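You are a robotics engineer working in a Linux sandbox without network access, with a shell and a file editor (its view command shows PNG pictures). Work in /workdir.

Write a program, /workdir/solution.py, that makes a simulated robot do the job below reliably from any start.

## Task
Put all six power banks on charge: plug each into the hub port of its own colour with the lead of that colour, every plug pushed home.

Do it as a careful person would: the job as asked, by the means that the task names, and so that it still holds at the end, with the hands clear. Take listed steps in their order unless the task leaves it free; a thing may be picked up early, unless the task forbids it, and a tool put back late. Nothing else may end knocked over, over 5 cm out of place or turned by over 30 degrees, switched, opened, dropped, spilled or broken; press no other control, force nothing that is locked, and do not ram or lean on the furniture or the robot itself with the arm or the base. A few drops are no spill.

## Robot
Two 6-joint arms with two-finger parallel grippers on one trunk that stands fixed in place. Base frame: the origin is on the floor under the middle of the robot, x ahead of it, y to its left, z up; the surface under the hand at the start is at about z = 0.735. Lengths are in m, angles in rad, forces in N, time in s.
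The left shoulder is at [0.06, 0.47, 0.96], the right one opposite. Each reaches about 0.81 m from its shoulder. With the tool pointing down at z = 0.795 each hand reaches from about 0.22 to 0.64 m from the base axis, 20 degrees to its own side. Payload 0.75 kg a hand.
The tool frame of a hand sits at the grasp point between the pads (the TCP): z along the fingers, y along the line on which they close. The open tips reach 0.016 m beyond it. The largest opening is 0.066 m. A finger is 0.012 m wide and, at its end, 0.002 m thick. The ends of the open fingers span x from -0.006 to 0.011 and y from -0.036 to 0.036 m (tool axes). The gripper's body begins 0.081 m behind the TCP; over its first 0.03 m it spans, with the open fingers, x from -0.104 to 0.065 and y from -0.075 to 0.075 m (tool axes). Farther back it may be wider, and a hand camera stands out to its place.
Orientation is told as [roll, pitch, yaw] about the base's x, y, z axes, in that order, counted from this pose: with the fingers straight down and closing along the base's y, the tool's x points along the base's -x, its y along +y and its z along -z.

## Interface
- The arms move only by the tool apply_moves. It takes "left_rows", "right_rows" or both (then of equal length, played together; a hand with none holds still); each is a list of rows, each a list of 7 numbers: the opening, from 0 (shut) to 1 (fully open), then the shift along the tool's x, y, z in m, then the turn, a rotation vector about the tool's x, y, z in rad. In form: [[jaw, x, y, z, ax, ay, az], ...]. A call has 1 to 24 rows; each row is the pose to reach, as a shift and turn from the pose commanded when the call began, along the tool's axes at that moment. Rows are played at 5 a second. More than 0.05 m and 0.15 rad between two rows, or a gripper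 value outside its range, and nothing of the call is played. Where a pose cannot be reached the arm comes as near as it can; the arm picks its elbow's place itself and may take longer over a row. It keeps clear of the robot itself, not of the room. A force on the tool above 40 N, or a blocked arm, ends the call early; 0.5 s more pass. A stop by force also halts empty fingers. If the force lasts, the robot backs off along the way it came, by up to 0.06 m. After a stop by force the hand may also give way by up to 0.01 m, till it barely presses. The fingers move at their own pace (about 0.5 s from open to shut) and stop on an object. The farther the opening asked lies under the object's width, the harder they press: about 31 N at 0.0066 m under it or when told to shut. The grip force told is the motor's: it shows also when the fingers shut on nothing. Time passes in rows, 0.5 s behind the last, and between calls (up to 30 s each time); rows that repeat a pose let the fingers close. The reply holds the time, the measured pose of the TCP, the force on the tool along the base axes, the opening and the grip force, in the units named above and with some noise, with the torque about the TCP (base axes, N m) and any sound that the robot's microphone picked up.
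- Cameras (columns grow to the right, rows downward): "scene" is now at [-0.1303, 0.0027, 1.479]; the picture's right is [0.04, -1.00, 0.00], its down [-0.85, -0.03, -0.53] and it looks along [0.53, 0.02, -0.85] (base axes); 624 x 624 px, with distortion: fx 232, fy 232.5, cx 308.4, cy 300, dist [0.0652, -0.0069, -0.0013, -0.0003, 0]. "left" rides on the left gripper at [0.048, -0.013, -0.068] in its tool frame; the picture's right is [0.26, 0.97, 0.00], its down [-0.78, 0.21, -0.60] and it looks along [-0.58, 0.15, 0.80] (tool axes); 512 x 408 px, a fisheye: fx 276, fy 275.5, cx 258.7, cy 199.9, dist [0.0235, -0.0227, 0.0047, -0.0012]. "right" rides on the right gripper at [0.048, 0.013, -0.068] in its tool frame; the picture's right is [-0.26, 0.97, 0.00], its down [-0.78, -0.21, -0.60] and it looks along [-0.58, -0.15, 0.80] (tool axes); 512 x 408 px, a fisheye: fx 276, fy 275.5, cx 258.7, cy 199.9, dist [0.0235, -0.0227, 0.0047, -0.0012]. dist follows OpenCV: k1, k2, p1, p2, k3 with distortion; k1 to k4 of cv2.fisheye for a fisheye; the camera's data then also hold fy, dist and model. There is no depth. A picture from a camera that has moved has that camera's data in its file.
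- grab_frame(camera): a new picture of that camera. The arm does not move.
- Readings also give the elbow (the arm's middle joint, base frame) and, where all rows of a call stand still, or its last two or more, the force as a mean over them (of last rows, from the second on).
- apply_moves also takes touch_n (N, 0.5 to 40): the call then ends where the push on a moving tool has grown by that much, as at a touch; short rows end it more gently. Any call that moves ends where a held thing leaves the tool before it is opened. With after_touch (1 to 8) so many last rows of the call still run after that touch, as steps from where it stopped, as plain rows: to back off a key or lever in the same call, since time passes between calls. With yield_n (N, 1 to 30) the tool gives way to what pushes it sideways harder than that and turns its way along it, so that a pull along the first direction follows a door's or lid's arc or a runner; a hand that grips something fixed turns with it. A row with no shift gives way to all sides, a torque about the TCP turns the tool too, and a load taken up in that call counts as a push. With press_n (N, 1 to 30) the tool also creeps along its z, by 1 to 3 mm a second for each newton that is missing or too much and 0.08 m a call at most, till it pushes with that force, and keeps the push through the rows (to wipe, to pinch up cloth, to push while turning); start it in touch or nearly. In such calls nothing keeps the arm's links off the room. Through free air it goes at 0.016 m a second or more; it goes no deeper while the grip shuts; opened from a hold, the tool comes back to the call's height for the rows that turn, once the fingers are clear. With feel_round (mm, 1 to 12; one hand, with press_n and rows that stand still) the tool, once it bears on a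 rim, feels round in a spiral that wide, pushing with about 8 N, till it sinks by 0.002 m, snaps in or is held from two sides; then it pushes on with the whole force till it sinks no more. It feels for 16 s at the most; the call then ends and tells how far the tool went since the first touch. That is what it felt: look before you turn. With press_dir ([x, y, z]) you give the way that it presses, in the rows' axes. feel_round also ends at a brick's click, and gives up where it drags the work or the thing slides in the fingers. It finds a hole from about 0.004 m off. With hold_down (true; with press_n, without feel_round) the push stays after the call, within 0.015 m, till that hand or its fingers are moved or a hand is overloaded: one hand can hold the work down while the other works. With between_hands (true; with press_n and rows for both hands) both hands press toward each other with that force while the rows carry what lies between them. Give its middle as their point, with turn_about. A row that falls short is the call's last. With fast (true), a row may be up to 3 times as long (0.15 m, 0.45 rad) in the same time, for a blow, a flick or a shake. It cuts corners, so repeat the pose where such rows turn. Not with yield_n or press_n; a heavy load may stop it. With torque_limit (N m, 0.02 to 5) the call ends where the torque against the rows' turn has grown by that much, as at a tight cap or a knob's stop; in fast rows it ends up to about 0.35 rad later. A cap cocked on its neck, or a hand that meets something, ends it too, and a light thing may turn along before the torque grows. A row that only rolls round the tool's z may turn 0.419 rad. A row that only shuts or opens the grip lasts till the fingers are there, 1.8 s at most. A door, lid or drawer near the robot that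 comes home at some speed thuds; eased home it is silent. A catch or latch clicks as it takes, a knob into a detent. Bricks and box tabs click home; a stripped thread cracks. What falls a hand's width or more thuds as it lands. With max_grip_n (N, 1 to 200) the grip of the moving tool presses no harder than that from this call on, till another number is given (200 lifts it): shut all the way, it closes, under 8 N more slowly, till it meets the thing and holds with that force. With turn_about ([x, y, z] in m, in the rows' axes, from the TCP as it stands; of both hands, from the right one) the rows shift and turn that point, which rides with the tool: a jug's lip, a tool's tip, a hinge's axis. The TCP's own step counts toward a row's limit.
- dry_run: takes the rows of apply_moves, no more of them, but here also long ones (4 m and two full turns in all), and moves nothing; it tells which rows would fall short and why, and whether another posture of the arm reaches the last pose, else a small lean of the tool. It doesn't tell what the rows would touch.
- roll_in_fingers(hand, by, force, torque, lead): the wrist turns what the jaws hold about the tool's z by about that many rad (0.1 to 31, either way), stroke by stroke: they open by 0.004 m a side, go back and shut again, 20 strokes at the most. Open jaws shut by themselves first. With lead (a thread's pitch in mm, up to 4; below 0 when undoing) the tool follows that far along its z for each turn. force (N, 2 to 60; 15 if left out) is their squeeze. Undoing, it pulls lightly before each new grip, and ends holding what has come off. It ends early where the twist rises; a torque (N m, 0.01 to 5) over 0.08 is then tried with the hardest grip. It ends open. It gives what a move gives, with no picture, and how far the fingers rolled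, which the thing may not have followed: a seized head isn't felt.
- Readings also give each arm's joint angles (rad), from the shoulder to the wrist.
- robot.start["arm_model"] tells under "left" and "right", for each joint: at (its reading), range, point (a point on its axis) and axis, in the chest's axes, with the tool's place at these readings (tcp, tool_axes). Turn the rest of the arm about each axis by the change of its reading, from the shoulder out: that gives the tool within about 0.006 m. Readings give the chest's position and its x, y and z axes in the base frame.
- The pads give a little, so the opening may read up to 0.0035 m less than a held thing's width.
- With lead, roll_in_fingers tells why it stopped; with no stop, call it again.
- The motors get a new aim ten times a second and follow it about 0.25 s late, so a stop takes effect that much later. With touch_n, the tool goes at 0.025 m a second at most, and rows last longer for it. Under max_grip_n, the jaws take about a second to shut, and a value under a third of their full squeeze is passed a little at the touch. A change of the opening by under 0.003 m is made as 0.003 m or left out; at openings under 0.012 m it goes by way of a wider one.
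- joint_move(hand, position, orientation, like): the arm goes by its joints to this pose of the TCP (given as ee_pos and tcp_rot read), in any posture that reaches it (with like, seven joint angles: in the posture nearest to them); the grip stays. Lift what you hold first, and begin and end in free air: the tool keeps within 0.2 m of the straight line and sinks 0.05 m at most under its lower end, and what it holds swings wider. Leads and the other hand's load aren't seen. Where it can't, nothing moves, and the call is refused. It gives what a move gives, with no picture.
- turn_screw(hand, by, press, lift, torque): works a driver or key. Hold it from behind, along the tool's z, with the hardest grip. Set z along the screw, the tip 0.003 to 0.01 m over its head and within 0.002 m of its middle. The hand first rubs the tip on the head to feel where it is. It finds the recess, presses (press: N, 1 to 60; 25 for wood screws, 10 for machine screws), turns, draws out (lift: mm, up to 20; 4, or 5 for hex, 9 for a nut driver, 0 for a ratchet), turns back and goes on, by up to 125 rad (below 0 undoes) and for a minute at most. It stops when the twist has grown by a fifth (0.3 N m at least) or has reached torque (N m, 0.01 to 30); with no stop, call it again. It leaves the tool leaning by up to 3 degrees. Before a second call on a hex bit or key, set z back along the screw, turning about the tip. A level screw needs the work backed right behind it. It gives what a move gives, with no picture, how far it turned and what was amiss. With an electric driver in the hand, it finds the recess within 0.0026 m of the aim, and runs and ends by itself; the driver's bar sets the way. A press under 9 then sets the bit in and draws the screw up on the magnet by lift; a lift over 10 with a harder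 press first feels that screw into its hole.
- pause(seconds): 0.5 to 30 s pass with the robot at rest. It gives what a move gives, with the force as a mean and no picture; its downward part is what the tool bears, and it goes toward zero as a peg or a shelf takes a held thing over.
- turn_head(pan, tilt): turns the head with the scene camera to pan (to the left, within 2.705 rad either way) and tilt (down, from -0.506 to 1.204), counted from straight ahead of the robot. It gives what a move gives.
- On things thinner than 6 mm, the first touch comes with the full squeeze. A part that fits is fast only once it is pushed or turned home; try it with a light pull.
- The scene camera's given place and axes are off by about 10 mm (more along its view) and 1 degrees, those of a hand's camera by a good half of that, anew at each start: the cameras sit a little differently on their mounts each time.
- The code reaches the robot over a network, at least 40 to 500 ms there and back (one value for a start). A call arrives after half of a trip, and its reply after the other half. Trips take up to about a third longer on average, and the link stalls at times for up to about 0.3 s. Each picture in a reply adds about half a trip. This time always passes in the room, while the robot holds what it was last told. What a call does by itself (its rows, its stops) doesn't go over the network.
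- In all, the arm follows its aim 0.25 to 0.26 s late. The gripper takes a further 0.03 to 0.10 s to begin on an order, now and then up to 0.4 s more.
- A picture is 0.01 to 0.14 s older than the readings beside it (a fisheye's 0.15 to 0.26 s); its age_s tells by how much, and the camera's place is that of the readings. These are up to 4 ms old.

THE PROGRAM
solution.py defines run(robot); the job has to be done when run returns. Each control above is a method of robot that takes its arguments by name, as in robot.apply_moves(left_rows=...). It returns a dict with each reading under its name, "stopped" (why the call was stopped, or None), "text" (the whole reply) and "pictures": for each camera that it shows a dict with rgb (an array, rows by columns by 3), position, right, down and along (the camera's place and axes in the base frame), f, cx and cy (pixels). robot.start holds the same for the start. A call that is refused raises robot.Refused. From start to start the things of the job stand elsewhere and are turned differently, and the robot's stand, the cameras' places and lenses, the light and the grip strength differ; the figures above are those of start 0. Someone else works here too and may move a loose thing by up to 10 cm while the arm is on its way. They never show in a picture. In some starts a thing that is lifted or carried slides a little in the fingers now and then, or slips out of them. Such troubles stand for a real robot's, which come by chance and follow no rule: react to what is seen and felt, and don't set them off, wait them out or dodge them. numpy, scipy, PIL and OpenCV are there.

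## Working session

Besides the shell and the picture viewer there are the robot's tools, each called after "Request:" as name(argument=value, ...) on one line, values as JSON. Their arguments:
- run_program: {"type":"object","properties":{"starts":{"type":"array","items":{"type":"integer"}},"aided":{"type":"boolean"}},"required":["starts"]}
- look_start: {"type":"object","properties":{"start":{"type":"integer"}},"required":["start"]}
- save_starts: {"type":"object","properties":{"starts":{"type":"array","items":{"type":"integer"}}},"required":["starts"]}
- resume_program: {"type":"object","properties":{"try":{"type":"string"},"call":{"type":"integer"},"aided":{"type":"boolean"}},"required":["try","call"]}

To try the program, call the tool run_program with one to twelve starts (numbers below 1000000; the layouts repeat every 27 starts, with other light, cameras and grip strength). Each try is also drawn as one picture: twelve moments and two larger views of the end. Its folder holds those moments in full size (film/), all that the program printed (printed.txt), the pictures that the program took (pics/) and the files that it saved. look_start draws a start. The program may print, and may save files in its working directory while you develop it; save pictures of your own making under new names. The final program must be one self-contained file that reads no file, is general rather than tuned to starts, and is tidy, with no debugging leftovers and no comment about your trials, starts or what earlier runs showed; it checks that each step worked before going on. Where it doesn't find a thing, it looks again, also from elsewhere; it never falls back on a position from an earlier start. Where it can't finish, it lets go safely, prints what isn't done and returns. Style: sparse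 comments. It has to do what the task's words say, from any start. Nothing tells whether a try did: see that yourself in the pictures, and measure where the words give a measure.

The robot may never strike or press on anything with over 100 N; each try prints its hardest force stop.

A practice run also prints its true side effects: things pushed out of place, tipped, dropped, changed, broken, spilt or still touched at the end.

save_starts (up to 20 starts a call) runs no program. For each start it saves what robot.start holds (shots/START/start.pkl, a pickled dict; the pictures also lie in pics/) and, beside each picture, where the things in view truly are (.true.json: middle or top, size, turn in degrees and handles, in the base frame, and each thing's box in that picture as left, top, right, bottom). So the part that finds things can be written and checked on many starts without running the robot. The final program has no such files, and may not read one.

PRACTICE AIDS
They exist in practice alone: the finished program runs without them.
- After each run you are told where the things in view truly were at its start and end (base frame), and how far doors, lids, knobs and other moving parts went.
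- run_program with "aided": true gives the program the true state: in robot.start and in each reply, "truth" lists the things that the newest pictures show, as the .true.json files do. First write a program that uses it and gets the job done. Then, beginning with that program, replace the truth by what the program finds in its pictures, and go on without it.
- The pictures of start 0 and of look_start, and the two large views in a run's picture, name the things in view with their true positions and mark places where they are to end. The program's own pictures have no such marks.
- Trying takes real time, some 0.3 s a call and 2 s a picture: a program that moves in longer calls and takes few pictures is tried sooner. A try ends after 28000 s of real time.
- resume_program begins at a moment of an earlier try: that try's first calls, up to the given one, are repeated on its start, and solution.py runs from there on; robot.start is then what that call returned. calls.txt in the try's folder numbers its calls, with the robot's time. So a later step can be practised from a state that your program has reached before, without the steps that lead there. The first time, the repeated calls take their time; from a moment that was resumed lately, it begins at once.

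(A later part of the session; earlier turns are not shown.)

```bash
cd /workdir; cat src/c_station.py src/c_tplug.py src/c_ucord.py
```

```text
# ---------------------------------------------------------------- the station
# Its frame: on the table under the middle of the hub's front, x into the hub, y to the left.

PORT_Y = 0.154 - 0.056 * np.arange(6)
PORT_Z = 0.028
BANK_Y = PORT_Y - 0.028
BANK_X, BANK_Z, BANK_TOP = 0.0504, 0.074, 0.0864


def station_from_afar(pic):
    """The station's pose to about a centimetre, from the row of coloured banks and patches."""
    cell = 0.003
    xs, ys = np.arange(0.1, 1.0, cell), np.arange(-0.6, 0.6, cell)
    maps = pic.maps[:WHITE]
    layers = []
    for z, spots in ((BANK_TOP, [(x, y, k) for k in range(WHITE) for x in (0.055, 0.075, 0.1, 0.125, 0.14) for y in BANK_Y[k:k + 1]]),
                     (PORT_Z, [(0, PORT_Y[k] + d, k) for k in range(WHITE) for d in (-0.011, 0.011)])):
        layers.append(([cv2.GaussianBlur(pic.from_above(m, xs, ys, TABLE + z)[0], (0, 0), 1.2) for m in maps], spots))
    pad, best = 75, (0, None)
    for yaw in np.arange(-40, 40.1, 1.5) * DEG:
        score = np.zeros((WHITE, len(xs) - 2 * pad, len(ys) - 2 * pad), np.float32)
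        for images, spots in layers:
            for x, y, k in spots:
                i, j = np.rint(rot((0, 0, yaw))[:2, :2] @ (x, y) / cell).astype(int) + pad
                score[k] += images[k][i:i + score.shape[1], j:j + score.shape[2]] / 7
        total = np.sqrt(score).mean(0)
        i, j = np.unravel_index(total.argmax(), total.shape)
        if total[i, j] > best[0]:
            best = (total[i, j], flat(xs[i + pad], ys[j + pad], TABLE, yaw))
    return best


TINTS = np.array([[1, -0.55, -0.55], [0.4, 0.5, -1.1], [-0.7, 1.1, -0.4], [-0.6, -0.3, 1], [1, -1, 0.2], [0.2, 0.3, 0.5]])


def port_edges():
    E = Edges()
    for k in range(6):
        for centre, half, counts, cut, sign, group, part in (
                ((0, PORT_Y[k], PORT_Z), (0.017, 0.0137), (9, 7), 0.003, 1, 1, 0),
                ((-0.0003, PORT_Y[k], PORT_Z), (0.0073, 0.0034), (5, 2), 0.001, -1, 2 + k, 0),
                ((BANK_X, BANK_Y[k], BANK_Z), (0.0053, 0.0025), (4, 2), 0.0008, -1, 8 + k, 1 + k)):
            for out, along, a, b, count in ((EZ, EY, half[1], half[0], counts[0]), (EY, EZ, half[0], half[1], counts[1])):
                for side in (1, -1):
                    mid = centre + side * a * out
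                    E.add(mid - (b - cut) * along, mid + (b - cut) * along, count, side * out, sign * TINTS[k], group, part)
    return E.array()


PORT_EDGES = port_edges()


def station_edges(M, shifts, filled):
    """The edges of the patches, of the ports that aren't filled, of the banks and of the hub's front corners."""
    eye, banks, hub = inv(M)[:3, 3], Edges(), Edges()
    ray = PORT_EDGES[:, :3] - eye
    ports = PORT_EDGES[(ray[:, 0] > 0.25 * np.linalg.norm(ray, axis=1)) & ~np.isin(PORT_EDGES[:, 12], [2 + 6 * kind + k for k, kind in filled])]
    for k in np.flatnonzero(abs(BANK_Y - eye[1]) < 0.13):
        banks.add_box(eye, (BANK_X, BANK_Y[k] - 0.0115, 0.05), (0.146, BANK_Y[k] + 0.0115, BANK_TOP), 0.0033, 0.007, TINTS[k], 14, 1 + k)
    hub.add_box(eye, (0, -0.185, 0), (0.16, 0.185, 0.05), 0.0025, 0.005, (-0.33, -0.33, -0.33), 15)
    banks, hub = banks.array(), hub.array()
    E = np.vstack([ports, banks[(banks[:, 2] > 0.081) | (banks[:, 2] > 0.072) & (banks[:, 0] < 0.06)],
                   hub[(hub[:, 0] < 0.035) & (abs(hub[:, 4]) < 0.1) & (hub[:, 2] > 0.003)]])
    E[:, 1] += np.r_[0, shifts][E[:, 13].astype(int)]
    return E


def station_search(pic, S, pivot, sigma):
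    """The station's pose in a hand camera's picture, roughly, from its colours."""
    spots, colour, sign = [], [], []
    for k in range(6):
        on = [(0, PORT_Y[k] + y, PORT_Z + z) for y, z in ((-0.012, 0.009), (0.012, 0.009), (-0.012, -0.009), (0.012, -0.009))]
        on += [(BANK_X, BANK_Y[k] + y, BANK_Z + 0.007) for y in (-0.007, 0.007)] + [(x, BANK_Y[k], BANK_TOP) for x in (0.06, 0.138)]
        off = [(0, PORT_Y[k] + y, PORT_Z + z) for y, z in ((-0.023, 0), (0.023, 0), (0, 0.02))]
        off += [(BANK_X - 0.003, BANK_Y[k], BANK_Z - 0.018)]
        spots, colour, sign = spots + on + off, colour + [k] * 12, sign + [1] * 8 + [-0.5] * 4
    spots, colour, sign = np.array(spots), np.array(colour), np.array(sign)
    maps = {k: np.array([cv2.GaussianBlur(m, (0, 0), k) ** (0.5 if k > 3 else 1) for m in pic.maps]) for k in (9, 5, 2)}

    def score(T, k):
        uv = pic.project(put_all(inv(pic.cam) @ T, spots))
        u, v = np.clip(np.rint(uv[..., 0]).astype(int), 0, pic.w - 1), np.clip(np.rint(uv[..., 1]).astype(int), 0, pic.h - 1)
        value = np.where(pic.sees(uv), maps[k][colour, v, u], 0.3)
        return (value * (sign if k < 9 else sign > 0)).sum(1) / 48

    return search(score, S, pivot, sigma, (9, 9, 5, 5, 5, 2, 2, 2))


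# ---------------------------------------------------------------- the plugs
# A plug's frame: in the middle of the face that the blade stands on, x along the blade, z out of a broad side.

WIDE, NARROW = 0, 1
BODY = np.array([(0.028, 0.016, 0.008), (0.024, 0.012, 0.008)])
BLADE = np.array([(0.0088, 0.0124, 0.0044), (0.0064, 0.0084, 0.0025)])
BOOT = [0.008, 0.0032, 0.00225]
ROUND = 0.0012
PLUG_TINTS = np.r_[TINTS[:WHITE], [[-0.5, 0.1, 1.2]]]


def name(key):
    return f"{('wide', 'narrow')[key[1]]} {COLOURS[key[0]]} plug"


def mate(key):
    return key[0], 1 - key[1]


def port(key):
    colour, kind = key
    return pose((0, PORT_Y[colour], PORT_Z) if kind == WIDE else (BANK_X, BANK_Y[colour], BANK_Z))


def plug_edges(kind, colour, M, lit=False, bare=True):
    eye, E, tint = inv(M)[:3, 3], Edges(), PLUG_TINTS[colour]
    body, blade = BODY[kind], BLADE[kind]
    E.add_box(eye, body * (-1, -0.5, -0.5), body * (0, 0.5, 0.5), ROUND, 0.0015, tint, 1, lit=lit)
    if bare:
        E.add_box(eye, blade * (0, -0.5, -0.5), blade * (1, 0.5, 0.5), 0.0003, 0.0015, (0, 0, 0), 2)
    for side in (1, -1):
        out = side * np.cross(EX, eye) / (norm(eye[1:]) + 1e-9)
        E.add(-(body[0] + 0.001) * EX + BOOT[1] * out, -(body[0] + BOOT[0]) * EX + BOOT[2] * out, 6, out, tint * (not lit), 3)
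    E = E.array()
    # Drop points that lie in front of another part of the plug, or behind it.
    ray = E[:, :3] - eye
    line = E[:, None, :3] + (ray / np.linalg.norm(ray, axis=1, keepdims=True))[:, None] * np.linspace(-0.03, 0.03, 61)[:, None]
    x, y, z = line[..., 0], abs(line[..., 1]), abs(line[..., 2])
    pad = 0.0006
    in_body = ((x < pad) & (x > -body[0] - pad) & (y < body[1] / 2 + pad) & (z < body[2] / 2 + pad)).any(1)
    in_boot = ((x < -body[0]) & (x > -body[0] - 2 * BOOT[0]) & (np.hypot(y, z) < BOOT[1] + pad)).any(1)
    return E[np.where(E[:, 12] == 1, ~in_boot, ~in_body)]


def lying(x, y, yaw, kind, edgewise=False):
    """A plug on the table, flat or on its side, with the middle of its body at x, y."""
    return flat(x, y, TABLE + BODY[kind][2 - edgewise] / 2, yaw) @ twist((BODY[kind][0] / 2, 0, 0, edgewise * np.pi / 2, 0, 0))


def on_side(X):
    return bool(abs(X[2, 1]) > 0.8)


def righted(X):
    """A plug's frame, rolled so that z comes out of the side that lies uppermost."""
    return X @ pose(R=rot(-np.pi / 2 * round(np.arctan2(X[2, 1], X[2, 2]) / np.pi * 2 if on_side(X) else 2 * (X[2, 2] < 0)) * EX))


def girth(X, kind):
    return BODY[kind][1 + on_side(X)]


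def plug_probes(kind, colour, M, gap):
    """Points that must show the plug's colour (+1) and points that must not (-1), with weights."""
    E = plug_edges(kind, colour, M)
    rim = E[E[:, 12] != 2]
    core = [(-t * BODY[kind][0], 0, 0) for t in (0.3, 0.5, 0.7)] + [(-BODY[kind][0] - t * BOOT[0], 0, 0) for t in (0.3, 0.6, 0.9, 1.2)]
    on, off = np.r_[rim[:, :3] - gap * rim[:, 6:9], np.repeat(core, 3, 0)], rim[:, :3] + gap * rim[:, 6:9]
    return np.r_[on, off], np.r_[np.full(len(on), 1 / len(on)), np.full(len(off), -1 / len(off))]


def colour_score(pic, image, P, weights):
    uv = pic.pixels(P)
    shade = cv2.remap(image, uv[..., 0].astype(np.float32), uv[..., 1].astype(np.float32), cv2.INTER_LINEAR)
    return np.where(pic.sees(uv), shade, 0.5 - 0.15 * np.sign(weights)) @ weights


def thick_spots(pic, colour, centre, radius):
    """Places on the table where the colour lies thicker than a cord."""
    cell = 0.001
    xs, ys = (np.arange(c - radius, c + radius, cell) for c in centre[:2])
    top, seen = pic.from_above(pic.maps[colour], xs, ys, TABLE + 0.005)
    top = top * seen
    fill = cv2.GaussianBlur(cv2.blur(top, (11, 11)), (0, 0), 3)
    broad = cv2.dilate(cv2.blur(top, (35, 35)), np.ones((25, 25))) > 0.9
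    spots = []
    for i, j in sorted(np.argwhere((fill > 0.45) & ~broad & (fill == cv2.dilate(fill, np.ones((15, 15))))), key=lambda p: -fill[p[0], p[1]]):
        spot = np.array([xs[i], ys[j]])
        if all(norm(spot - other) > 0.012 for other in spots):
            spots.append(spot)
    return spots[:5]


def plug_guess(pic, colour, kind, spot):
    """The score and the pose on the table that best explain the colour near a spot."""
    def tried(x, y, yaw, span, edgewise):
        X = lying(x, y, yaw, kind, edgewise)
        P, weights = plug_probes(kind, colour, inv(pic.cam) @ X, 0.0013)
        grid = np.array([(a, b, 0) for a in np.linspace(-span, span, 7) for b in np.linspace(-span, span, 7)])
        scores = colour_score(pic, pic.maps[colour], put(X, P) + grid[:, None], weights) - 0.13 * edgewise
        k = scores.argmax()
        return scores[k], x + grid[k, 0], y + grid[k, 1], yaw, edgewise

    def best(edgewise):
        rough = sorted((tried(*spot, yaw, 0.0048, edgewise) for yaw in np.arange(0, 360, 15) * DEG), reverse=True)
        return max(tried(x, y, yaw + d * DEG, 0.0018, edgewise) for _, x, y, yaw, _ in rough[:3] for d in (-5, 0, 5))

    level = best(False)
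    score, x, y, yaw, edgewise = level if level[0] > 0.85 else max(level, best(True))
    return score, lying(x, y, yaw, kind, edgewise)


def fit_plug(pic, key, X, sigma, starts=(), seated=False):
    """The best fit from each of the starts, and from a little nearer and farther along the line of sight."""
    colour, kind = key
    views = [(pic, pic.cam, lambda M: plug_edges(kind, colour, M, colour == WHITE, not seated))]
    pivot = X if seated else X @ pose(-0.6 * BODY[kind][0] * EX)
    fit = lambda start: Fit(views, X, pivot, np.array(sigma), (5, 3, 2, 1.5), start=start, groups=3, grow=0.25)
    best = max(map(fit, starts or [X]), key=lambda fit: fit.merit)
    ray = best.pose[:3, 3] - pic.cam[:3, 3]
    others = [fit(pose(t * ray) @ best.pose) for t in (-0.04, 0.04)] if best.share < 0.9 else []
    return max([best] + others, key=lambda fit: fit.merit)


def refind_plug(pic, key, X):
    """The fit of a plug on the table near the pose X; its cord may hold it rolled."""
    colour, kind = key
    guesses = [X] + [plug_guess(pic, colour, kind, at)[1] for at in thick_spots(pic, colour, put(X, -0.012 * EX), 0.035)]
    guesses = [lying(*put(G, -BODY[kind][0] / 2 * EX)[:2], heading(G), kind) for G in guesses if abs(wrap(heading(G) - heading(X))) < 0.3]
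    merit = lambda fit: fit.merit
    level = max((fit_plug(pic, key, G, (0.004, 0.004, 0.006, 0.05, 0.07, 0.08), [G @ pose(-t * EX) for t in (0, 0.004, 0.008)]) for G in guesses), key=merit)
    if level.share > 0.85:
        return level
    rolls = [twist((x, 0, 0.003, roll, 0, 0)) for x in (0, -0.004) for roll in (-1.1, -0.7, -0.35, 0.35, 0.7, 1.1, 1.57)]
    rolled = max((fit_plug(pic, key, G, (0.004, 0.004, 0.006, 0.7, 0.12, 0.1), [G @ roll for roll in rolls]) for G in guesses), key=merit)
    return rolled if rolled.merit > level.merit + 6 else level


# ---------------------------------------------------------------- the cords

CORD = 0.25
CORD_Z = TABLE + 0.002
LINK = 0.005


def boot_end(X, kind):
    return put(X, -(BODY[kind][0] + BOOT[0]) * EX)


def follow_cord(pics, colour, starts, ways, length, edge):
    """The line of a cord in space, one point a link, from one of the starts on as far as the pictures agree on it."""
    rng, gains = np.random.default_rng(1), []
    for pic in pics:
        own = cv2.GaussianBlur(pic.maps[colour], (0, 0), 2.2)
        broad = cv2.erode(pic.maps[colour], np.ones((15, 15)))
        covered = cv2.dilate(np.delete(pic.maps, colour, 0).max(0), np.ones((3, 3)))
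        gains.append(np.maximum(np.minimum(own / 0.8, 1) - 0.5 * cv2.dilate(broad, np.ones((15, 15))), 0.3 * covered))
    ways = np.resize(ways, (480, 3))
    paths, score = (np.resize(starts, (480, 3)) + rng.normal(size=(480, 3)) * (0.003, 0.003, 0.002))[:, None], np.zeros(480)
    best = (0.0, paths[0])
    for _ in range(int(length / LINK)):
        parent = np.arange(6000) % len(paths)
        bend = rng.normal(size=(len(parent), 3)) * (0.17, 0.17, 0.1)
        way = ways[parent] + bend
        way /= np.linalg.norm(way, axis=1, keepdims=True)
        tip = paths[parent, -1] + LINK * way
        tip[:, 2] = np.where(tip[:, 0] > edge - 0.005, np.maximum(tip[:, 2], CORD_Z), tip[:, 2])
        shown = np.array([np.where(pic.sees(uv), pic.lookup(gain, uv), np.nan) for pic, gain in zip(pics, gains) for uv in [pic.pixels(tip)]])
        count, votes = np.isfinite(shown).sum(0), np.sqrt(shown)
        spared = 0.8 * (count > 2)
        mean = (np.nansum(votes, 0) - spared * np.nan_to_num(votes, nan=1).min(0)) / np.maximum(count - spared, 1)
        match = mean ** 4 * (1 - way[:, 2] ** 2)
        lifted = 0.1 * ramp(tip[:, 2] - CORD_Z, 0, 0.01) + ramp(tip[:, 2] - TABLE, 0.09, 0.2)
        value = score[parent] + (match - 0.2) * np.minimum(count / 2, 1) ** 2 - 0.03 - 1.2 * (bend ** 2).sum(1) - lifted
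        order = np.argsort(-value)
        keep = order[np.sort(np.unique(np.rint(tip[order] / 0.0015), axis=0, return_index=True)[1])[:500]]
        paths, score = np.concatenate([paths[parent[keep]], tip[keep, None]], 1), value[keep]
        ways = (paths[:, -1] - paths[:, -2]) / LINK
        if score[0] > best[0]:
            best = (score[0], paths[0])
    return best[1]


def cord_crowding(pics, line):
    """For each point of a cord, a cost for what else lies where the fingers would go, and for not being seen."""
    across = np.cross(np.gradient(line, axis=0), EZ)
    across /= np.linalg.norm(across, axis=1, keepdims=True) + 1e-9
    beside = line[:, None] + np.r_[-0.014:-0.0055:0.001, 0.006:0.0145:0.001][:, None] * across[:, None]
    busy = np.mean([pic.lookup(pic.maps.max(0), pic.pixels(beside)).mean(1) + 0.1 * ~pic.sees(pic.pixels(line)) for pic in pics], 0)
    return 8 * gaussian_filter1d(busy, 1.5)
```

```bash
cd /workdir; cat src/d_arm.py src/e_room.py src/f_plan.py
```

```text
# ---------------------------------------------------------------- the arms

JOINTS = [0, 1, 3, 4, 5, 6]
FULL = 0.066
STIFFNESS = np.array([72, 240, 225, 58, 124, 10.0])


def between(A, B, t):
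    return pose(A[:3, 3] + t * (B[:3, 3] - A[:3, 3]), A[:3, :3] @ rot(t * rotvec(A[:3, :3].T @ B[:3, :3])))


def steps(A, B, shift, turn):
    d = untwist(inv(A) @ B)
    n = int(max(1, np.ceil(norm(d[:3]) / shift), np.ceil(norm(d[3:]) / turn)))
    return [between(A, B, (k + 1) / n) for k in range(n)]


def gap(A, B):
    """The shift and the turn from one pose to another, along the base's axes."""
    return np.r_[B[:3, 3] - A[:3, 3], rotvec(B[:3, :3] @ A[:3, :3].T)]


def moved(T, by):
    return pose(T[:3, 3] + by, T[:3, :3])


def upright(p, yaw=0.0, tilt=0.0):
    """A tool pose with the fingers pointing down, leaning forward by `tilt`."""
    return pose(p, rot((0, 0, yaw)) @ rot((0, -tilt, 0)) @ DOWN)


def trace(poses, shift, turn):
    return [T for A, B in zip(poses, poses[1:]) for T in steps(A, B, shift, turn)]


class Snag(Exception):
    """A step did not work."""


class Arm:
    """One arm.  Poses given to it are true ones; `skew` and `shift` tell how its readings differ from them."""

    def __init__(self, robot, hand):
        self.robot, self.hand, self.side = robot, hand, 1 if hand == "left" else -1
        start = robot.start
        model = start["arm_model"][hand]
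        chest = pose(start["chest position"], np.array(start["chest axes"]).T)
        self.zero, self.range = np.array(model["at"])[JOINTS], np.array(model["range"])[JOINTS]
        self.points = put(chest, np.array(model["point"])[JOINTS])
        self.axes = np.array(model["axis"])[JOINTS] @ chest[:3, :3].T
        self.axes /= np.linalg.norm(self.axes, axis=1, keepdims=True)
        self.rest = chest @ pose(model["tcp"], Rotation.from_matrix(np.array(model["tool_axes"]).T).as_matrix())
        self.skew, self.shift, self.mount, self.jaw = np.eye(3), np.zeros(3), None, 1.0
        # By how much each joint trails its command when it last went down (row 0) or up (row 1).
        self.lags = np.array([[3, 26, 9, 0, 0, 0], [-4, 4, 0, 0, 0, 0]]) * 1e-3
        self.snaps = 0
        self.note(start)
        self.aim, self.lag, self.adrift = self.read, np.zeros(6), False

    def reading(self, reply):
        return pose(reply[self.hand + "_ee_pos"], Rotation.from_euler("xyz", reply[self.hand + "_tcp_rot"]).as_matrix() @ DOWN)

    def note(self, reply):
        of = lambda name: reply[self.hand + "_" + name]
        self.read, self.width, self.grip = self.reading(reply), of("width"), of("grasp_force")
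        self.snaps += "snap" in reply.get("text", "")
        self.force = np.array(reply.get(self.hand + "_mean force", of("ft_force")))
        q = np.array(of("joint angles"))[JOINTS]
        T, J = self.forward(q)
        weight = np.repeat([100.0, 3.0], 3)
        self.q = q + np.linalg.solve(J.T @ (weight[:, None] * J) + np.eye(6), J.T @ (weight * gap(T, self.read)))

    @property
    def tool(self):
        return pose(self.read[:3, 3] + self.shift, self.skew @ self.read[:3, :3])

    def as_read(self, T):
        return pose(T[:3, 3] - self.shift, self.skew.T @ T[:3, :3])

    def forward(self, q):
        """The tool's pose at these joint angles, and its Jacobian."""
        T, axes, points = np.eye(4), [], []
        for angle, point, axis in zip(q - self.zero, self.points, self.axes):
            axes.append(T[:3, :3] @ axis)
            points.append(put(T, point))
            R = rot(axis * angle)
            T = T @ pose(point - R @ point, R)
        T = T @ self.rest
        return T, np.vstack([np.cross(axes, T[:3, 3] - np.array(points)).T, np.array(axes).T])

    def solve(self, goal, q):
        """Joint angles near q for a pose as read, and whether they reach it."""
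        for _ in range(25):
            T, J = self.forward(q)
            miss = gap(T, goal)
            if norm(miss) < 2e-5:
                break
            step = np.linalg.solve(J.T @ J + 1e-5 * np.eye(6), J.T @ miss)
            q = np.clip(q + step / max(1, norm(step) / 0.4), *self.range.T)
        return q, norm(miss) < 1e-3

    def strain(self, poses):
        """How near each pose takes the arm to its limits: 0 at ease, 1 at a limit or where the wrist would flip."""
        T = np.array(poses)
        R, shoulder, elbow, wrist = self.skew.T @ T[:, :3, :3], *self.points[[1, 2, 4]]
        w = T[:, :3, 3] - self.shift - norm(self.rest[:3, 3] - wrist) * R[:, :, 2] - shoulder
        a, b, d = norm(elbow - shoulder), norm(wrist - elbow), np.linalg.norm(w, axis=1)
        rise = np.arcsin(w[:, 2] / d)
        upper = rise + np.arccos(np.clip((a * a + d * d - b * b) / (2 * a * d), -1, 1))
        fore = rise - np.arccos(np.clip((b * b + d * d - a * a) / (2 * b * d), -1, 1))
        F = Rotation.from_euler("ZY", np.c_[np.arctan2(w[:, 1], w[:, 0]), -fore]).as_matrix()
        M = F.transpose(0, 2, 1) @ R[:, :, ::-1] * (1, 1, -1)
        twisted, bent, rolled = np.arctan2(M[:, 1, 0], -M[:, 2, 0]), np.arccos(np.clip(M[:, 0, 0], -1, 1)), np.arctan2(M[:, 0, 1], M[:, 0, 2])
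        limits = ((d, a + b - 0.07, a + b - 0.006), (d, 0.2, 0.12), (upper, 0.3, 0.17), (bent, 0.5, 0.15), (bent, 1.9, 2.15),
                  (abs(twisted), 1.3, 2.5), (abs(rolled), 2.6, 2.97))
        return np.max([np.maximum((value - easy) / (end - easy), 0) for value, easy, end in limits], 0)

    def rows(self, aims, jaw):
        return [[float(jaw), *map(float, untwist(inv(self.aim) @ T))] for T in aims]

    def play(self, aims, jaw=None, **how):
        """Plays commanded poses."""
        self.jaw = self.jaw if jaw is None else min(1.0, jaw / FULL)
        aims = trace([self.aim] + aims, 0.048, 0.145)
        for k in range(0, len(aims), 24):
            part = aims[k:k + 24]
            self.reply = self.robot.apply_moves(**{self.hand + "_rows": self.rows(part, self.jaw)}, **how)
            self.note(self.reply)
            short = self.reply["stopped"] or "out of reach" in self.reply["text"]
            self.aim = self.read if short else part[-1]
            self.lag = self.q - self.solve(self.aim, self.q)[0]
            if short:
                self.adrift = True
                log('   SHORT', txt(self))  #D
                raise Snag(f"the {self.hand} hand was stopped")

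    def move(self, *goals, jaw=None, step=0.03, rest=1, **how):
        """Goes through the poses in straight lines, each joint's command leading by what its friction takes."""
        path = trace([self.read] + [self.as_read(G) for G in goals], step, 3.5 * step)
        q, q0, lag, way, aims = self.q, self.q, self.lag, np.full(6, -1), []
        anchor = q
        for T in path:
            q = self.solve(T, q)[0]
            going = abs(q - anchor) > 6e-4
            way, anchor = np.where(going, q > anchor, way), np.where(going, q, anchor)
            lag = np.where(way < 0, lag, self.lags[way, range(6)])
            aims.append(self.forward(q - lag)[0])
        self.play(aims + aims[-1:] * rest, jaw, **how)
        for j in np.flatnonzero(way[:3] >= 0):
            change = 0.7 * np.clip(self.lag[j] - lag[j], -0.02, 0.02)
            self.lags[way[j], j] += change
            self.lags[1 - way[j], j] += change * ramp(norm(q - q0), 0.03, 0.3) * 0.5
        self.lags[0] = np.maximum(self.lags[0], self.lags[1])

    def settle(self, goal, within, blocked=1.0, **how):
        """Goes to a pose, a second time if need be; a hand that comes to rest on something takes its weight off again."""
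        for _ in range(2):
            self.move(goal, **how)
            miss = norm(self.tool[:3, 3] - goal[:3, 3])
            if miss > blocked:
                raise Snag(f"something is in the way of the {self.hand} hand")
            if self.force[2] > 11:
                return self.move(moved(self.tool, 0.0007 * EZ))
            if miss < within:
                return

    def lean(self, T, force, lag):
        """Commands a pose as read, with the soft joints wound up so that the fingertips push with this force."""
        q = self.solve(T, self.q)[0]
        wound = self.forward(q)[1].T @ np.r_[force, np.cross(T[:3, :3] @ (0.013 * EZ), force)] / STIFFNESS - lag
        aim = self.forward(q + wound / max(1, abs(wound).max() / 0.119))[0]
        self.play(steps(self.aim, aim, 0.004, 1) + [aim] * 2)

    def swing(self, goal):
        """Goes by the joints through free air, into the posture that the arm began in."""
        T = self.as_read(goal)
        angles = Rotation.from_matrix(T[:3, :3] @ DOWN).as_euler("xyz")
        like = np.insert(self.solve(T, self.zero)[0], 2, 0.0)
        self.note(self.robot.joint_move(hand=self.hand, position=T[:3, 3].tolist(), orientation=angles.tolist(), like=like.tolist()))
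        self.aim, self.adrift = T, False
        self.lag = self.q - self.solve(T, self.q)[0]

    def open_to(self, width, **how):
        self.play([self.aim] * 2, width, **how)

    def look(self, margin=2):
        reply = self.robot.grab_frame(camera=self.hand)
        self.snaps += "snap" in reply["text"]
        pic = Picture(reply["pictures"][self.hand])
        if self.mount is not None:
            pic.cam = self.tool @ self.mount
            pic.hidden = finger_shadow(pic, self.mount, self.width, margin)
        return pic


# ---------------------------------------------------------------- room for the hand

HUB = (((0, -0.186, -0.02), (0.161, 0.186, 0.057)), ((0.04, -0.18, 0.05), (0.161, 0.18, 0.092)))
PLATFORM = ((-1, -1, 0.7), (0.175, 1, 0.835))
Room = namedtuple("Room", "station plugs edge")


def lattice(lo, hi, spacing):
    return np.stack(np.meshgrid(*(np.linspace(a, b, int((b - a) / spacing) + 2) for a, b in zip(lo, hi))), -1).reshape(-1, 3)


def hand_points(width):
    """Points on the fingers, and points on the rest of the hand, in the tool's axes."""
    fingers = [finger_corner(width, side, which, z) for side in (1, -1) for which in ("front", "back", "front out", "back out")
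               for z in np.linspace(TIP, -0.03, 6)]
    roots = lattice((-0.025, -width / 2 - 0.028, -0.06), (0.024, width / 2 + 0.028, -0.035), 0.02)
    bar = lattice((-0.04, -0.075, -0.15), (0.04, 0.075, -0.081), 0.03)
    spine = lattice((-0.104, -0.035, -0.17), (0.07, 0.035, -0.081), 0.035)
    camera = lattice((0.035, -0.035, -0.08), (0.07, 0.035, -0.06), 0.025)
    return np.array(fingers), np.vstack([roots, bar, spine, camera])


def box_gap(P, lo, hi):
    return np.linalg.norm(np.maximum(np.maximum(lo - P, P - hi), 0), axis=-1) + np.minimum(np.maximum(lo - P, P - hi).max(-1), 0)


def plug_box(key):
    """The room that a plug in its port takes, down to what lies under it."""
    (x, y, z), (length, width, height) = port(key)[:3, 3], BODY[key[1]]
    return (x - length - BOOT[0] - 0.008, y - width / 2, z - 0.04), (x, y + width / 2, z + height / 2)


def clearance(poses, width, room):
    """For each tool pose, the hand's distance from the hub, its plugs and the platform, and but for the fingers from the table."""
    fingers, rest = (put_all(np.array(poses), P) for P in hand_points(width))
    local = put(inv(room.station), np.concatenate([fingers, rest], 1))
    gaps = [box_gap(local, *box).min(1) for box in HUB + tuple(map(plug_box, room.plugs))]
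    return np.min(gaps + [box_gap(rest, *PLATFORM).min(1), rest[..., 2].min(1) - TABLE], 0)


# ---------------------------------------------------------------- choosing grips and ways

CARRY = 0.08
STAND_OFF = 0.02
TILTS = (0.45, 0.55, 0.35, 0.65, 0.25, 0.12, 0.0)
SPARE = 0.012
Plan = namedtuple("Plan", "cost arm tilt turned goal docks")


def grip_pose(X, kind, tilt, turned=False, back=0.7):
    """The tool's pose for taking a plug, the fingertips just clear of what it lies on; a roll is met halfway."""
    at = flat(*put(X, -back * BODY[kind][0] * EX), heading(X)) @ twist((0, 0, 0, np.arcsin(righted(X)[2, 1]) / 2, 0, 0))
    return at @ upright((0.005 * np.sin(tilt) - 0.003) * EZ, np.pi * turned, tilt) @ pose(-TIP * EZ)


def usual_hold(kind, tilt, turned=False):
    return inv(grip_pose(pose(), kind, tilt, turned))


def effort(arm, poses, width, room):
    """The cost of working at each pose; infinite where the arm or the hand has too little room."""
    cost = arm.strain(poses) ** 2
    near = np.flatnonzero(cost < 0.72)
    gaps = np.zeros(len(cost))
    if len(near):
        gaps[near] = clearance(np.array(poses)[near], width, room)
    return np.where(gaps > 0.005, cost + ramp(gaps, 0.012, 0.005) * 0.5, np.inf)


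def passable(arm, poses, width, room, margin):
    path = trace([poses[0], *poses], 0.015, 0.06)
    strain, gaps = arm.strain(path), clearance(path, width, room)
    return strain.max() < max(1, strain[0] + 0.05) and gaps.min() > min(margin, gaps[0] - 0.002, gaps[-1] - 0.002)


def eased(arm, T, height):
    """The pose with its fingertips at least so high, drawn toward the shoulder or pushed from it where that is needed."""
    T = moved(T, max(0, TABLE + height + TIP - T[2, 3]) * EZ)
    inward = np.r_[arm.points[1][:2] - T[:2, 3], 0]
    options = [moved(T, t * inward / norm(inward)) for t in (0, 0.015, 0.03, 0.06, -0.03, -0.06)]
    return options[np.maximum(arm.strain(options), 0.6).argmin()]


def at_ease(arm, T):
    away = T[:2, 3] - arm.points[1][:2]
    return eased(arm, upright(T[:3, 3], np.arctan2(away[1], away[0]), 0), 0.15)


def free_way(arm, goal, width, room):
    """A way for the empty hand that stays above the leads."""
    here = arm.tool
    up, over = eased(arm, here, 0.13), eased(arm, goal, 0.13)
    ways = [[up, over, goal], [up, at_ease(arm, up), over, goal], [up, at_ease(arm, over), over, goal],
            [up, at_ease(arm, up), at_ease(arm, over), over, goal]]
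    if norm(gap(here, goal)[:2]) < 0.03:
        ways.insert(0, [goal])
    return next((way for way in ways if passable(arm, [here] + way, width, room, 0.012)), None)


def carry_way(arm, key, hold, start, end, room):
    """Tool poses that draw a lead low and sideways along the front of the hub, so that its other end stays on the table."""
    a, b = inv(room.station) @ start, inv(room.station) @ end
    spots = [a[:2, 3]]
    if a[0, 3] > -0.035 and abs(a[1, 3]) > 0.18:
        spots.append(np.array([-0.045, np.sign(a[1, 3]) * 0.24]))
    spots.append(np.array([min(b[0, 3], -0.045), b[1, 3]]))
    lengths = np.cumsum([0] + [norm(q - p) + 1e-6 for p, q in zip(spots, spots[1:])])
    marks = np.unique(np.r_[min(0.04, lengths[-1] / 3), lengths[1:], max(lengths[-1] - 0.07, lengths[-1] * 2 / 3)])
    points = np.c_[np.interp(marks, lengths, [p[0] for p in spots]), np.interp(marks, lengths, [p[1] for p in spots])]
    share = marks / lengths[-1]
    even = heading(a) + (heading(b) - heading(a)) * share
    ahead = np.sign(b[1, 3] - a[1, 3]) * np.minimum(1, 3 * np.minimum(share, 1 - share) + 0.5 * (share < 1) * (share > 0.5))
    width = BODY[key[1]][1]
    for veer in (1.0, 0.5, 0) if mate(key) not in room.plugs and abs(b[1, 3] - a[1, 3]) > 0.15 else (0,):
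        for dip in (0, 0.2, 0.4):
            plugs = [room.station @ flat(x, y, max(CARRY, b[2, 3]), yaw + veer * turn) @ pose(R=rot((0, dip * (t < 1) * np.sign(-hold[0, 0]), 0)))
                     for (x, y), yaw, turn, t in zip(points, even, ahead, share)]
            way = [X @ inv(hold) for X in [moved(start, 0.02 * EZ)] + plugs + [end]]
            if passable(arm, [start @ inv(hold)] + way, width, room, 0.008):
                return way
    return None


def towed(spot, poses, kind):
    """About where a lead's other plug comes to lie when this one is carried through the poses."""
    for X in trace(poses, 0.02, 0.2):
        lead = put(X, -(BODY[kind][0] + 0.05) * EX)[:2]
        spot = lead + (spot - lead) * min(1, 0.19 / norm(spot - lead))
    return spot


def stand_off(key, station):
    return station @ port(key) @ pose(-(BLADE[key[1]][0] + STAND_OFF) * EX)


def dock_effort(arm, key, hold, room):
    poses = [stand_off(key, room.station) @ inv(hold), room.station @ port(key) @ inv(hold)]
    return arm.strain(poses).max() ** 2 if np.isfinite(effort(arm, poses[:1], BODY[key[1]][1], room)[0]) and arm.strain(poses[1:])[0] < 0.85 else np.inf


def grips(arms, key, X, room, turned=False):
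    kind = key[1]
    for arm in arms:
        costs = effort(arm, [grip_pose(X, kind, tilt, turned) for tilt in TILTS], girth(X, kind) + SPARE, room)
        yield from ((cost, arm, tilt) for cost, tilt in zip(costs, TILTS) if np.isfinite(cost))


def plan_direct(arms, key, X, room):
    """One grip from the table to the port."""
    options = [(cost + 2 * dock_effort(arm, key, usual_hold(key[1], tilt), room) + 6 * (tilt - 0.45) ** 2, arm, tilt)
               for cost, arm, tilt in grips(arms, key, X, room)]
    goal = stand_off(key, room.station)
    for cost, arm, tilt in sorted(options, key=lambda option: option[0]):
        if np.isfinite(cost) and carry_way(arm, key, usual_hold(key[1], tilt), X, goal, room):
            return Plan(cost, arm, tilt, False, goal, True)
    return None


def plan_relay(arms, key, X, room, taken, roll):
    """A move to a free place on the table from which one grip reaches the port; the plug is put down with this roll."""
    kind, width = key[1], BODY[key[1]][1] + SPARE
    grid = np.array([(x, y, yaw) for x in np.arange(-0.14, -0.035, 0.02) for y in np.arange(-0.34, 0.35, 0.02) for yaw in np.linspace(-1.5, 1.5, 7)])
    spots = np.array([room.station @ flat(x, y, BODY[kind][2] / 2, yaw) for x, y, yaw in grid])
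    along = put_all(spots, np.outer([0.01, -0.02, -0.045], EX))
    free = np.linalg.norm(along[:, :, None, :2] - taken[None, None, :, :2], axis=-1).min((1, 2))
    cost = 3 * ramp(free, 0.045, 0.015) + 0.15 * grid[:, 2] ** 2 + 3 * np.linalg.norm(spots[:, :2, 3] - X[:2, 3], axis=1)
    cost += 2 * ramp(along[:, :, 0].min(1), room.edge + 0.05, room.edge + 0.015)
    ok = along[:, :, 0].min(1) > room.edge + 0.012
    if mate(key) in room.plugs:
        ok &= np.linalg.norm(along[:, 2] - put(room.station @ port(mate(key)), -0.06 * EX), axis=1) < 0.2
    spots, cost = spots[ok], cost[ok]
    onward = np.full(len(spots), np.inf)
    for arm in arms:
        for tilt in TILTS:
            docking = 2 * dock_effort(arm, key, usual_hold(kind, tilt), room) + 6 * (tilt - 0.45) ** 2
            if np.isfinite(docking):
                onward = np.minimum(onward, docking + 1.5 * effort(arm, spots @ inv(usual_hold(kind, tilt)), width, room))
    ok = np.isfinite(onward)
    spots, cost, options = spots[ok] @ twist((0, 0, 0.01 * abs(roll), roll, 0, 0)), (cost + onward)[ok], []
    for turned in (False, True) if len(spots) else ():
        for first, arm, tilt in grips(arms, key, X, room, turned):
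            total = cost + first + turned + (tilt - 0.35) ** 2 + effort(arm, spots @ inv(usual_hold(kind, tilt, turned)), width, room)
            options += [Plan(total[k], arm, tilt, turned, spots[k], False) for k in np.argsort(total)[:4] if np.isfinite(total[k])]
    for plan in sorted(options, key=lambda plan: plan.cost):
        if carry_way(plan.arm, key, usual_hold(kind, plan.tilt, plan.turned), righted(X), plan.goal, room):
            return plan
    return None


def plan_brace(arm, key, station):
    """The pose for pressing on a bank, as near to the hub's middle as the other hand at the port allows."""
    spots = [station @ upright((x, y, BANK_TOP), -arm.side * turn, tilt) @ pose(-TIP * EZ)
             for y in sorted(BANK_Y, key=abs) if (y - port(key)[1, 3]) * arm.side > 0.16
             for x in (0.09, 0.07) for turn in (0.5, 0.8) for tilt in (0.45, 0.6)]
    costs = [max(arm.strain([T, moved(T, 0.04 * EZ)]).max(), 0.5) + 0.003 * k for k, T in enumerate(spots)]
    return spots[np.argmin(costs)] if spots and min(costs) < 0.95 else None


def plan_tug(arms, key, line, room, taken, crowd):
    """Where to take a cord, and where to draw it so that the plug at the line's start comes to lie in the open.

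    crowd: a cost for each point of the line.  Gives the arm, the point's number and the tool's poses.
    """
    options, boxes = [], [HUB[0]] + [plug_box(other) for other in room.plugs]
    pulls = np.array([(d * np.cos(a), d * np.sin(a), 0) for d in (0.04, 0.07, 0.1) for a in np.arange(24) * 15 * DEG])
    for i in range(3, min(len(line) - 2, 30)):
        along, rod = line[i - 2] - line[i + 2], line[i] - line[0]
        if abs(along[2]) > 0.6 * norm(along) or line[i, 2] < TABLE or np.isinf(crowd[i]):
            continue
        ends = line[i] + pulls
        trail = (line[0] - ends) * (1, 1, 0)
        trail /= np.linalg.norm(trail, axis=1, keepdims=True) + 1e-9
        plug = (ends + (norm(rod) + 0.015) * trail) * (1, 1, 0) + CORD_Z * EZ
        gaps = np.min([box_gap(put(inv(room.station), plug), *box) for box in boxes], 0)
        free = np.linalg.norm(plug[:, None, :2] - taken[None, :, :2], axis=-1).min(1)
        cost = 3 * ramp(gaps, 0.06, 0) + ramp(free, 0.04, 0.01) + 3 * ramp(plug[:, 0], room.edge + 0.05, room.edge)
        cost += 0.5 * (1 - trail @ room.station[:3, 0]) + 6 * i * LINK + crowd[i]
        ok = pulls @ rod > 0.2 * np.linalg.norm(pulls, axis=1) * norm(rod)
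        if mate(key) in room.plugs:
            ok &= np.linalg.norm(ends - boot_end(room.station @ port(mate(key)), 1 - key[1]), axis=1) < CORD - i * LINK - 0.025
        tips = np.r_[line[i, :2], max(line[i, 2] - 0.01, TABLE - 0.002)]
        for k in np.flatnonzero(ok)[np.argsort(cost[ok])[:4]]:
            for arm in arms:
                for turn, tilt, lean in product((0, np.pi), (0.3, 0, 0.55), (0, 0.35, -0.35)):
                    G = flat(*tips, np.arctan2(along[1], along[0])) @ pose(R=rot(lean * EX)) @ upright((0, 0, 0), turn, tilt) @ pose(-TIP * EZ)
                    way = [G, moved(G, 0.006 * EZ), moved(G, 0.7 * pulls[k] + 0.006 * EZ), moved(G, pulls[k] + (CORD_Z + 0.012 - tips[2]) * EZ)]
                    strain = arm.strain(way).max()
                    if strain < 0.85:
                        options.append((cost[k] + strain ** 2 + abs(lean), arm, i, way))
    for _, arm, i, way in sorted(options, key=lambda option: option[0]):
        if clearance(way[:1], 0.02, room)[0] > 0.006 and clearance(way[-1:], 0.016, room)[0] > 0.015 and passable(arm, way, 0.004, room, 0.008):
            return arm, i, way
    return None
```

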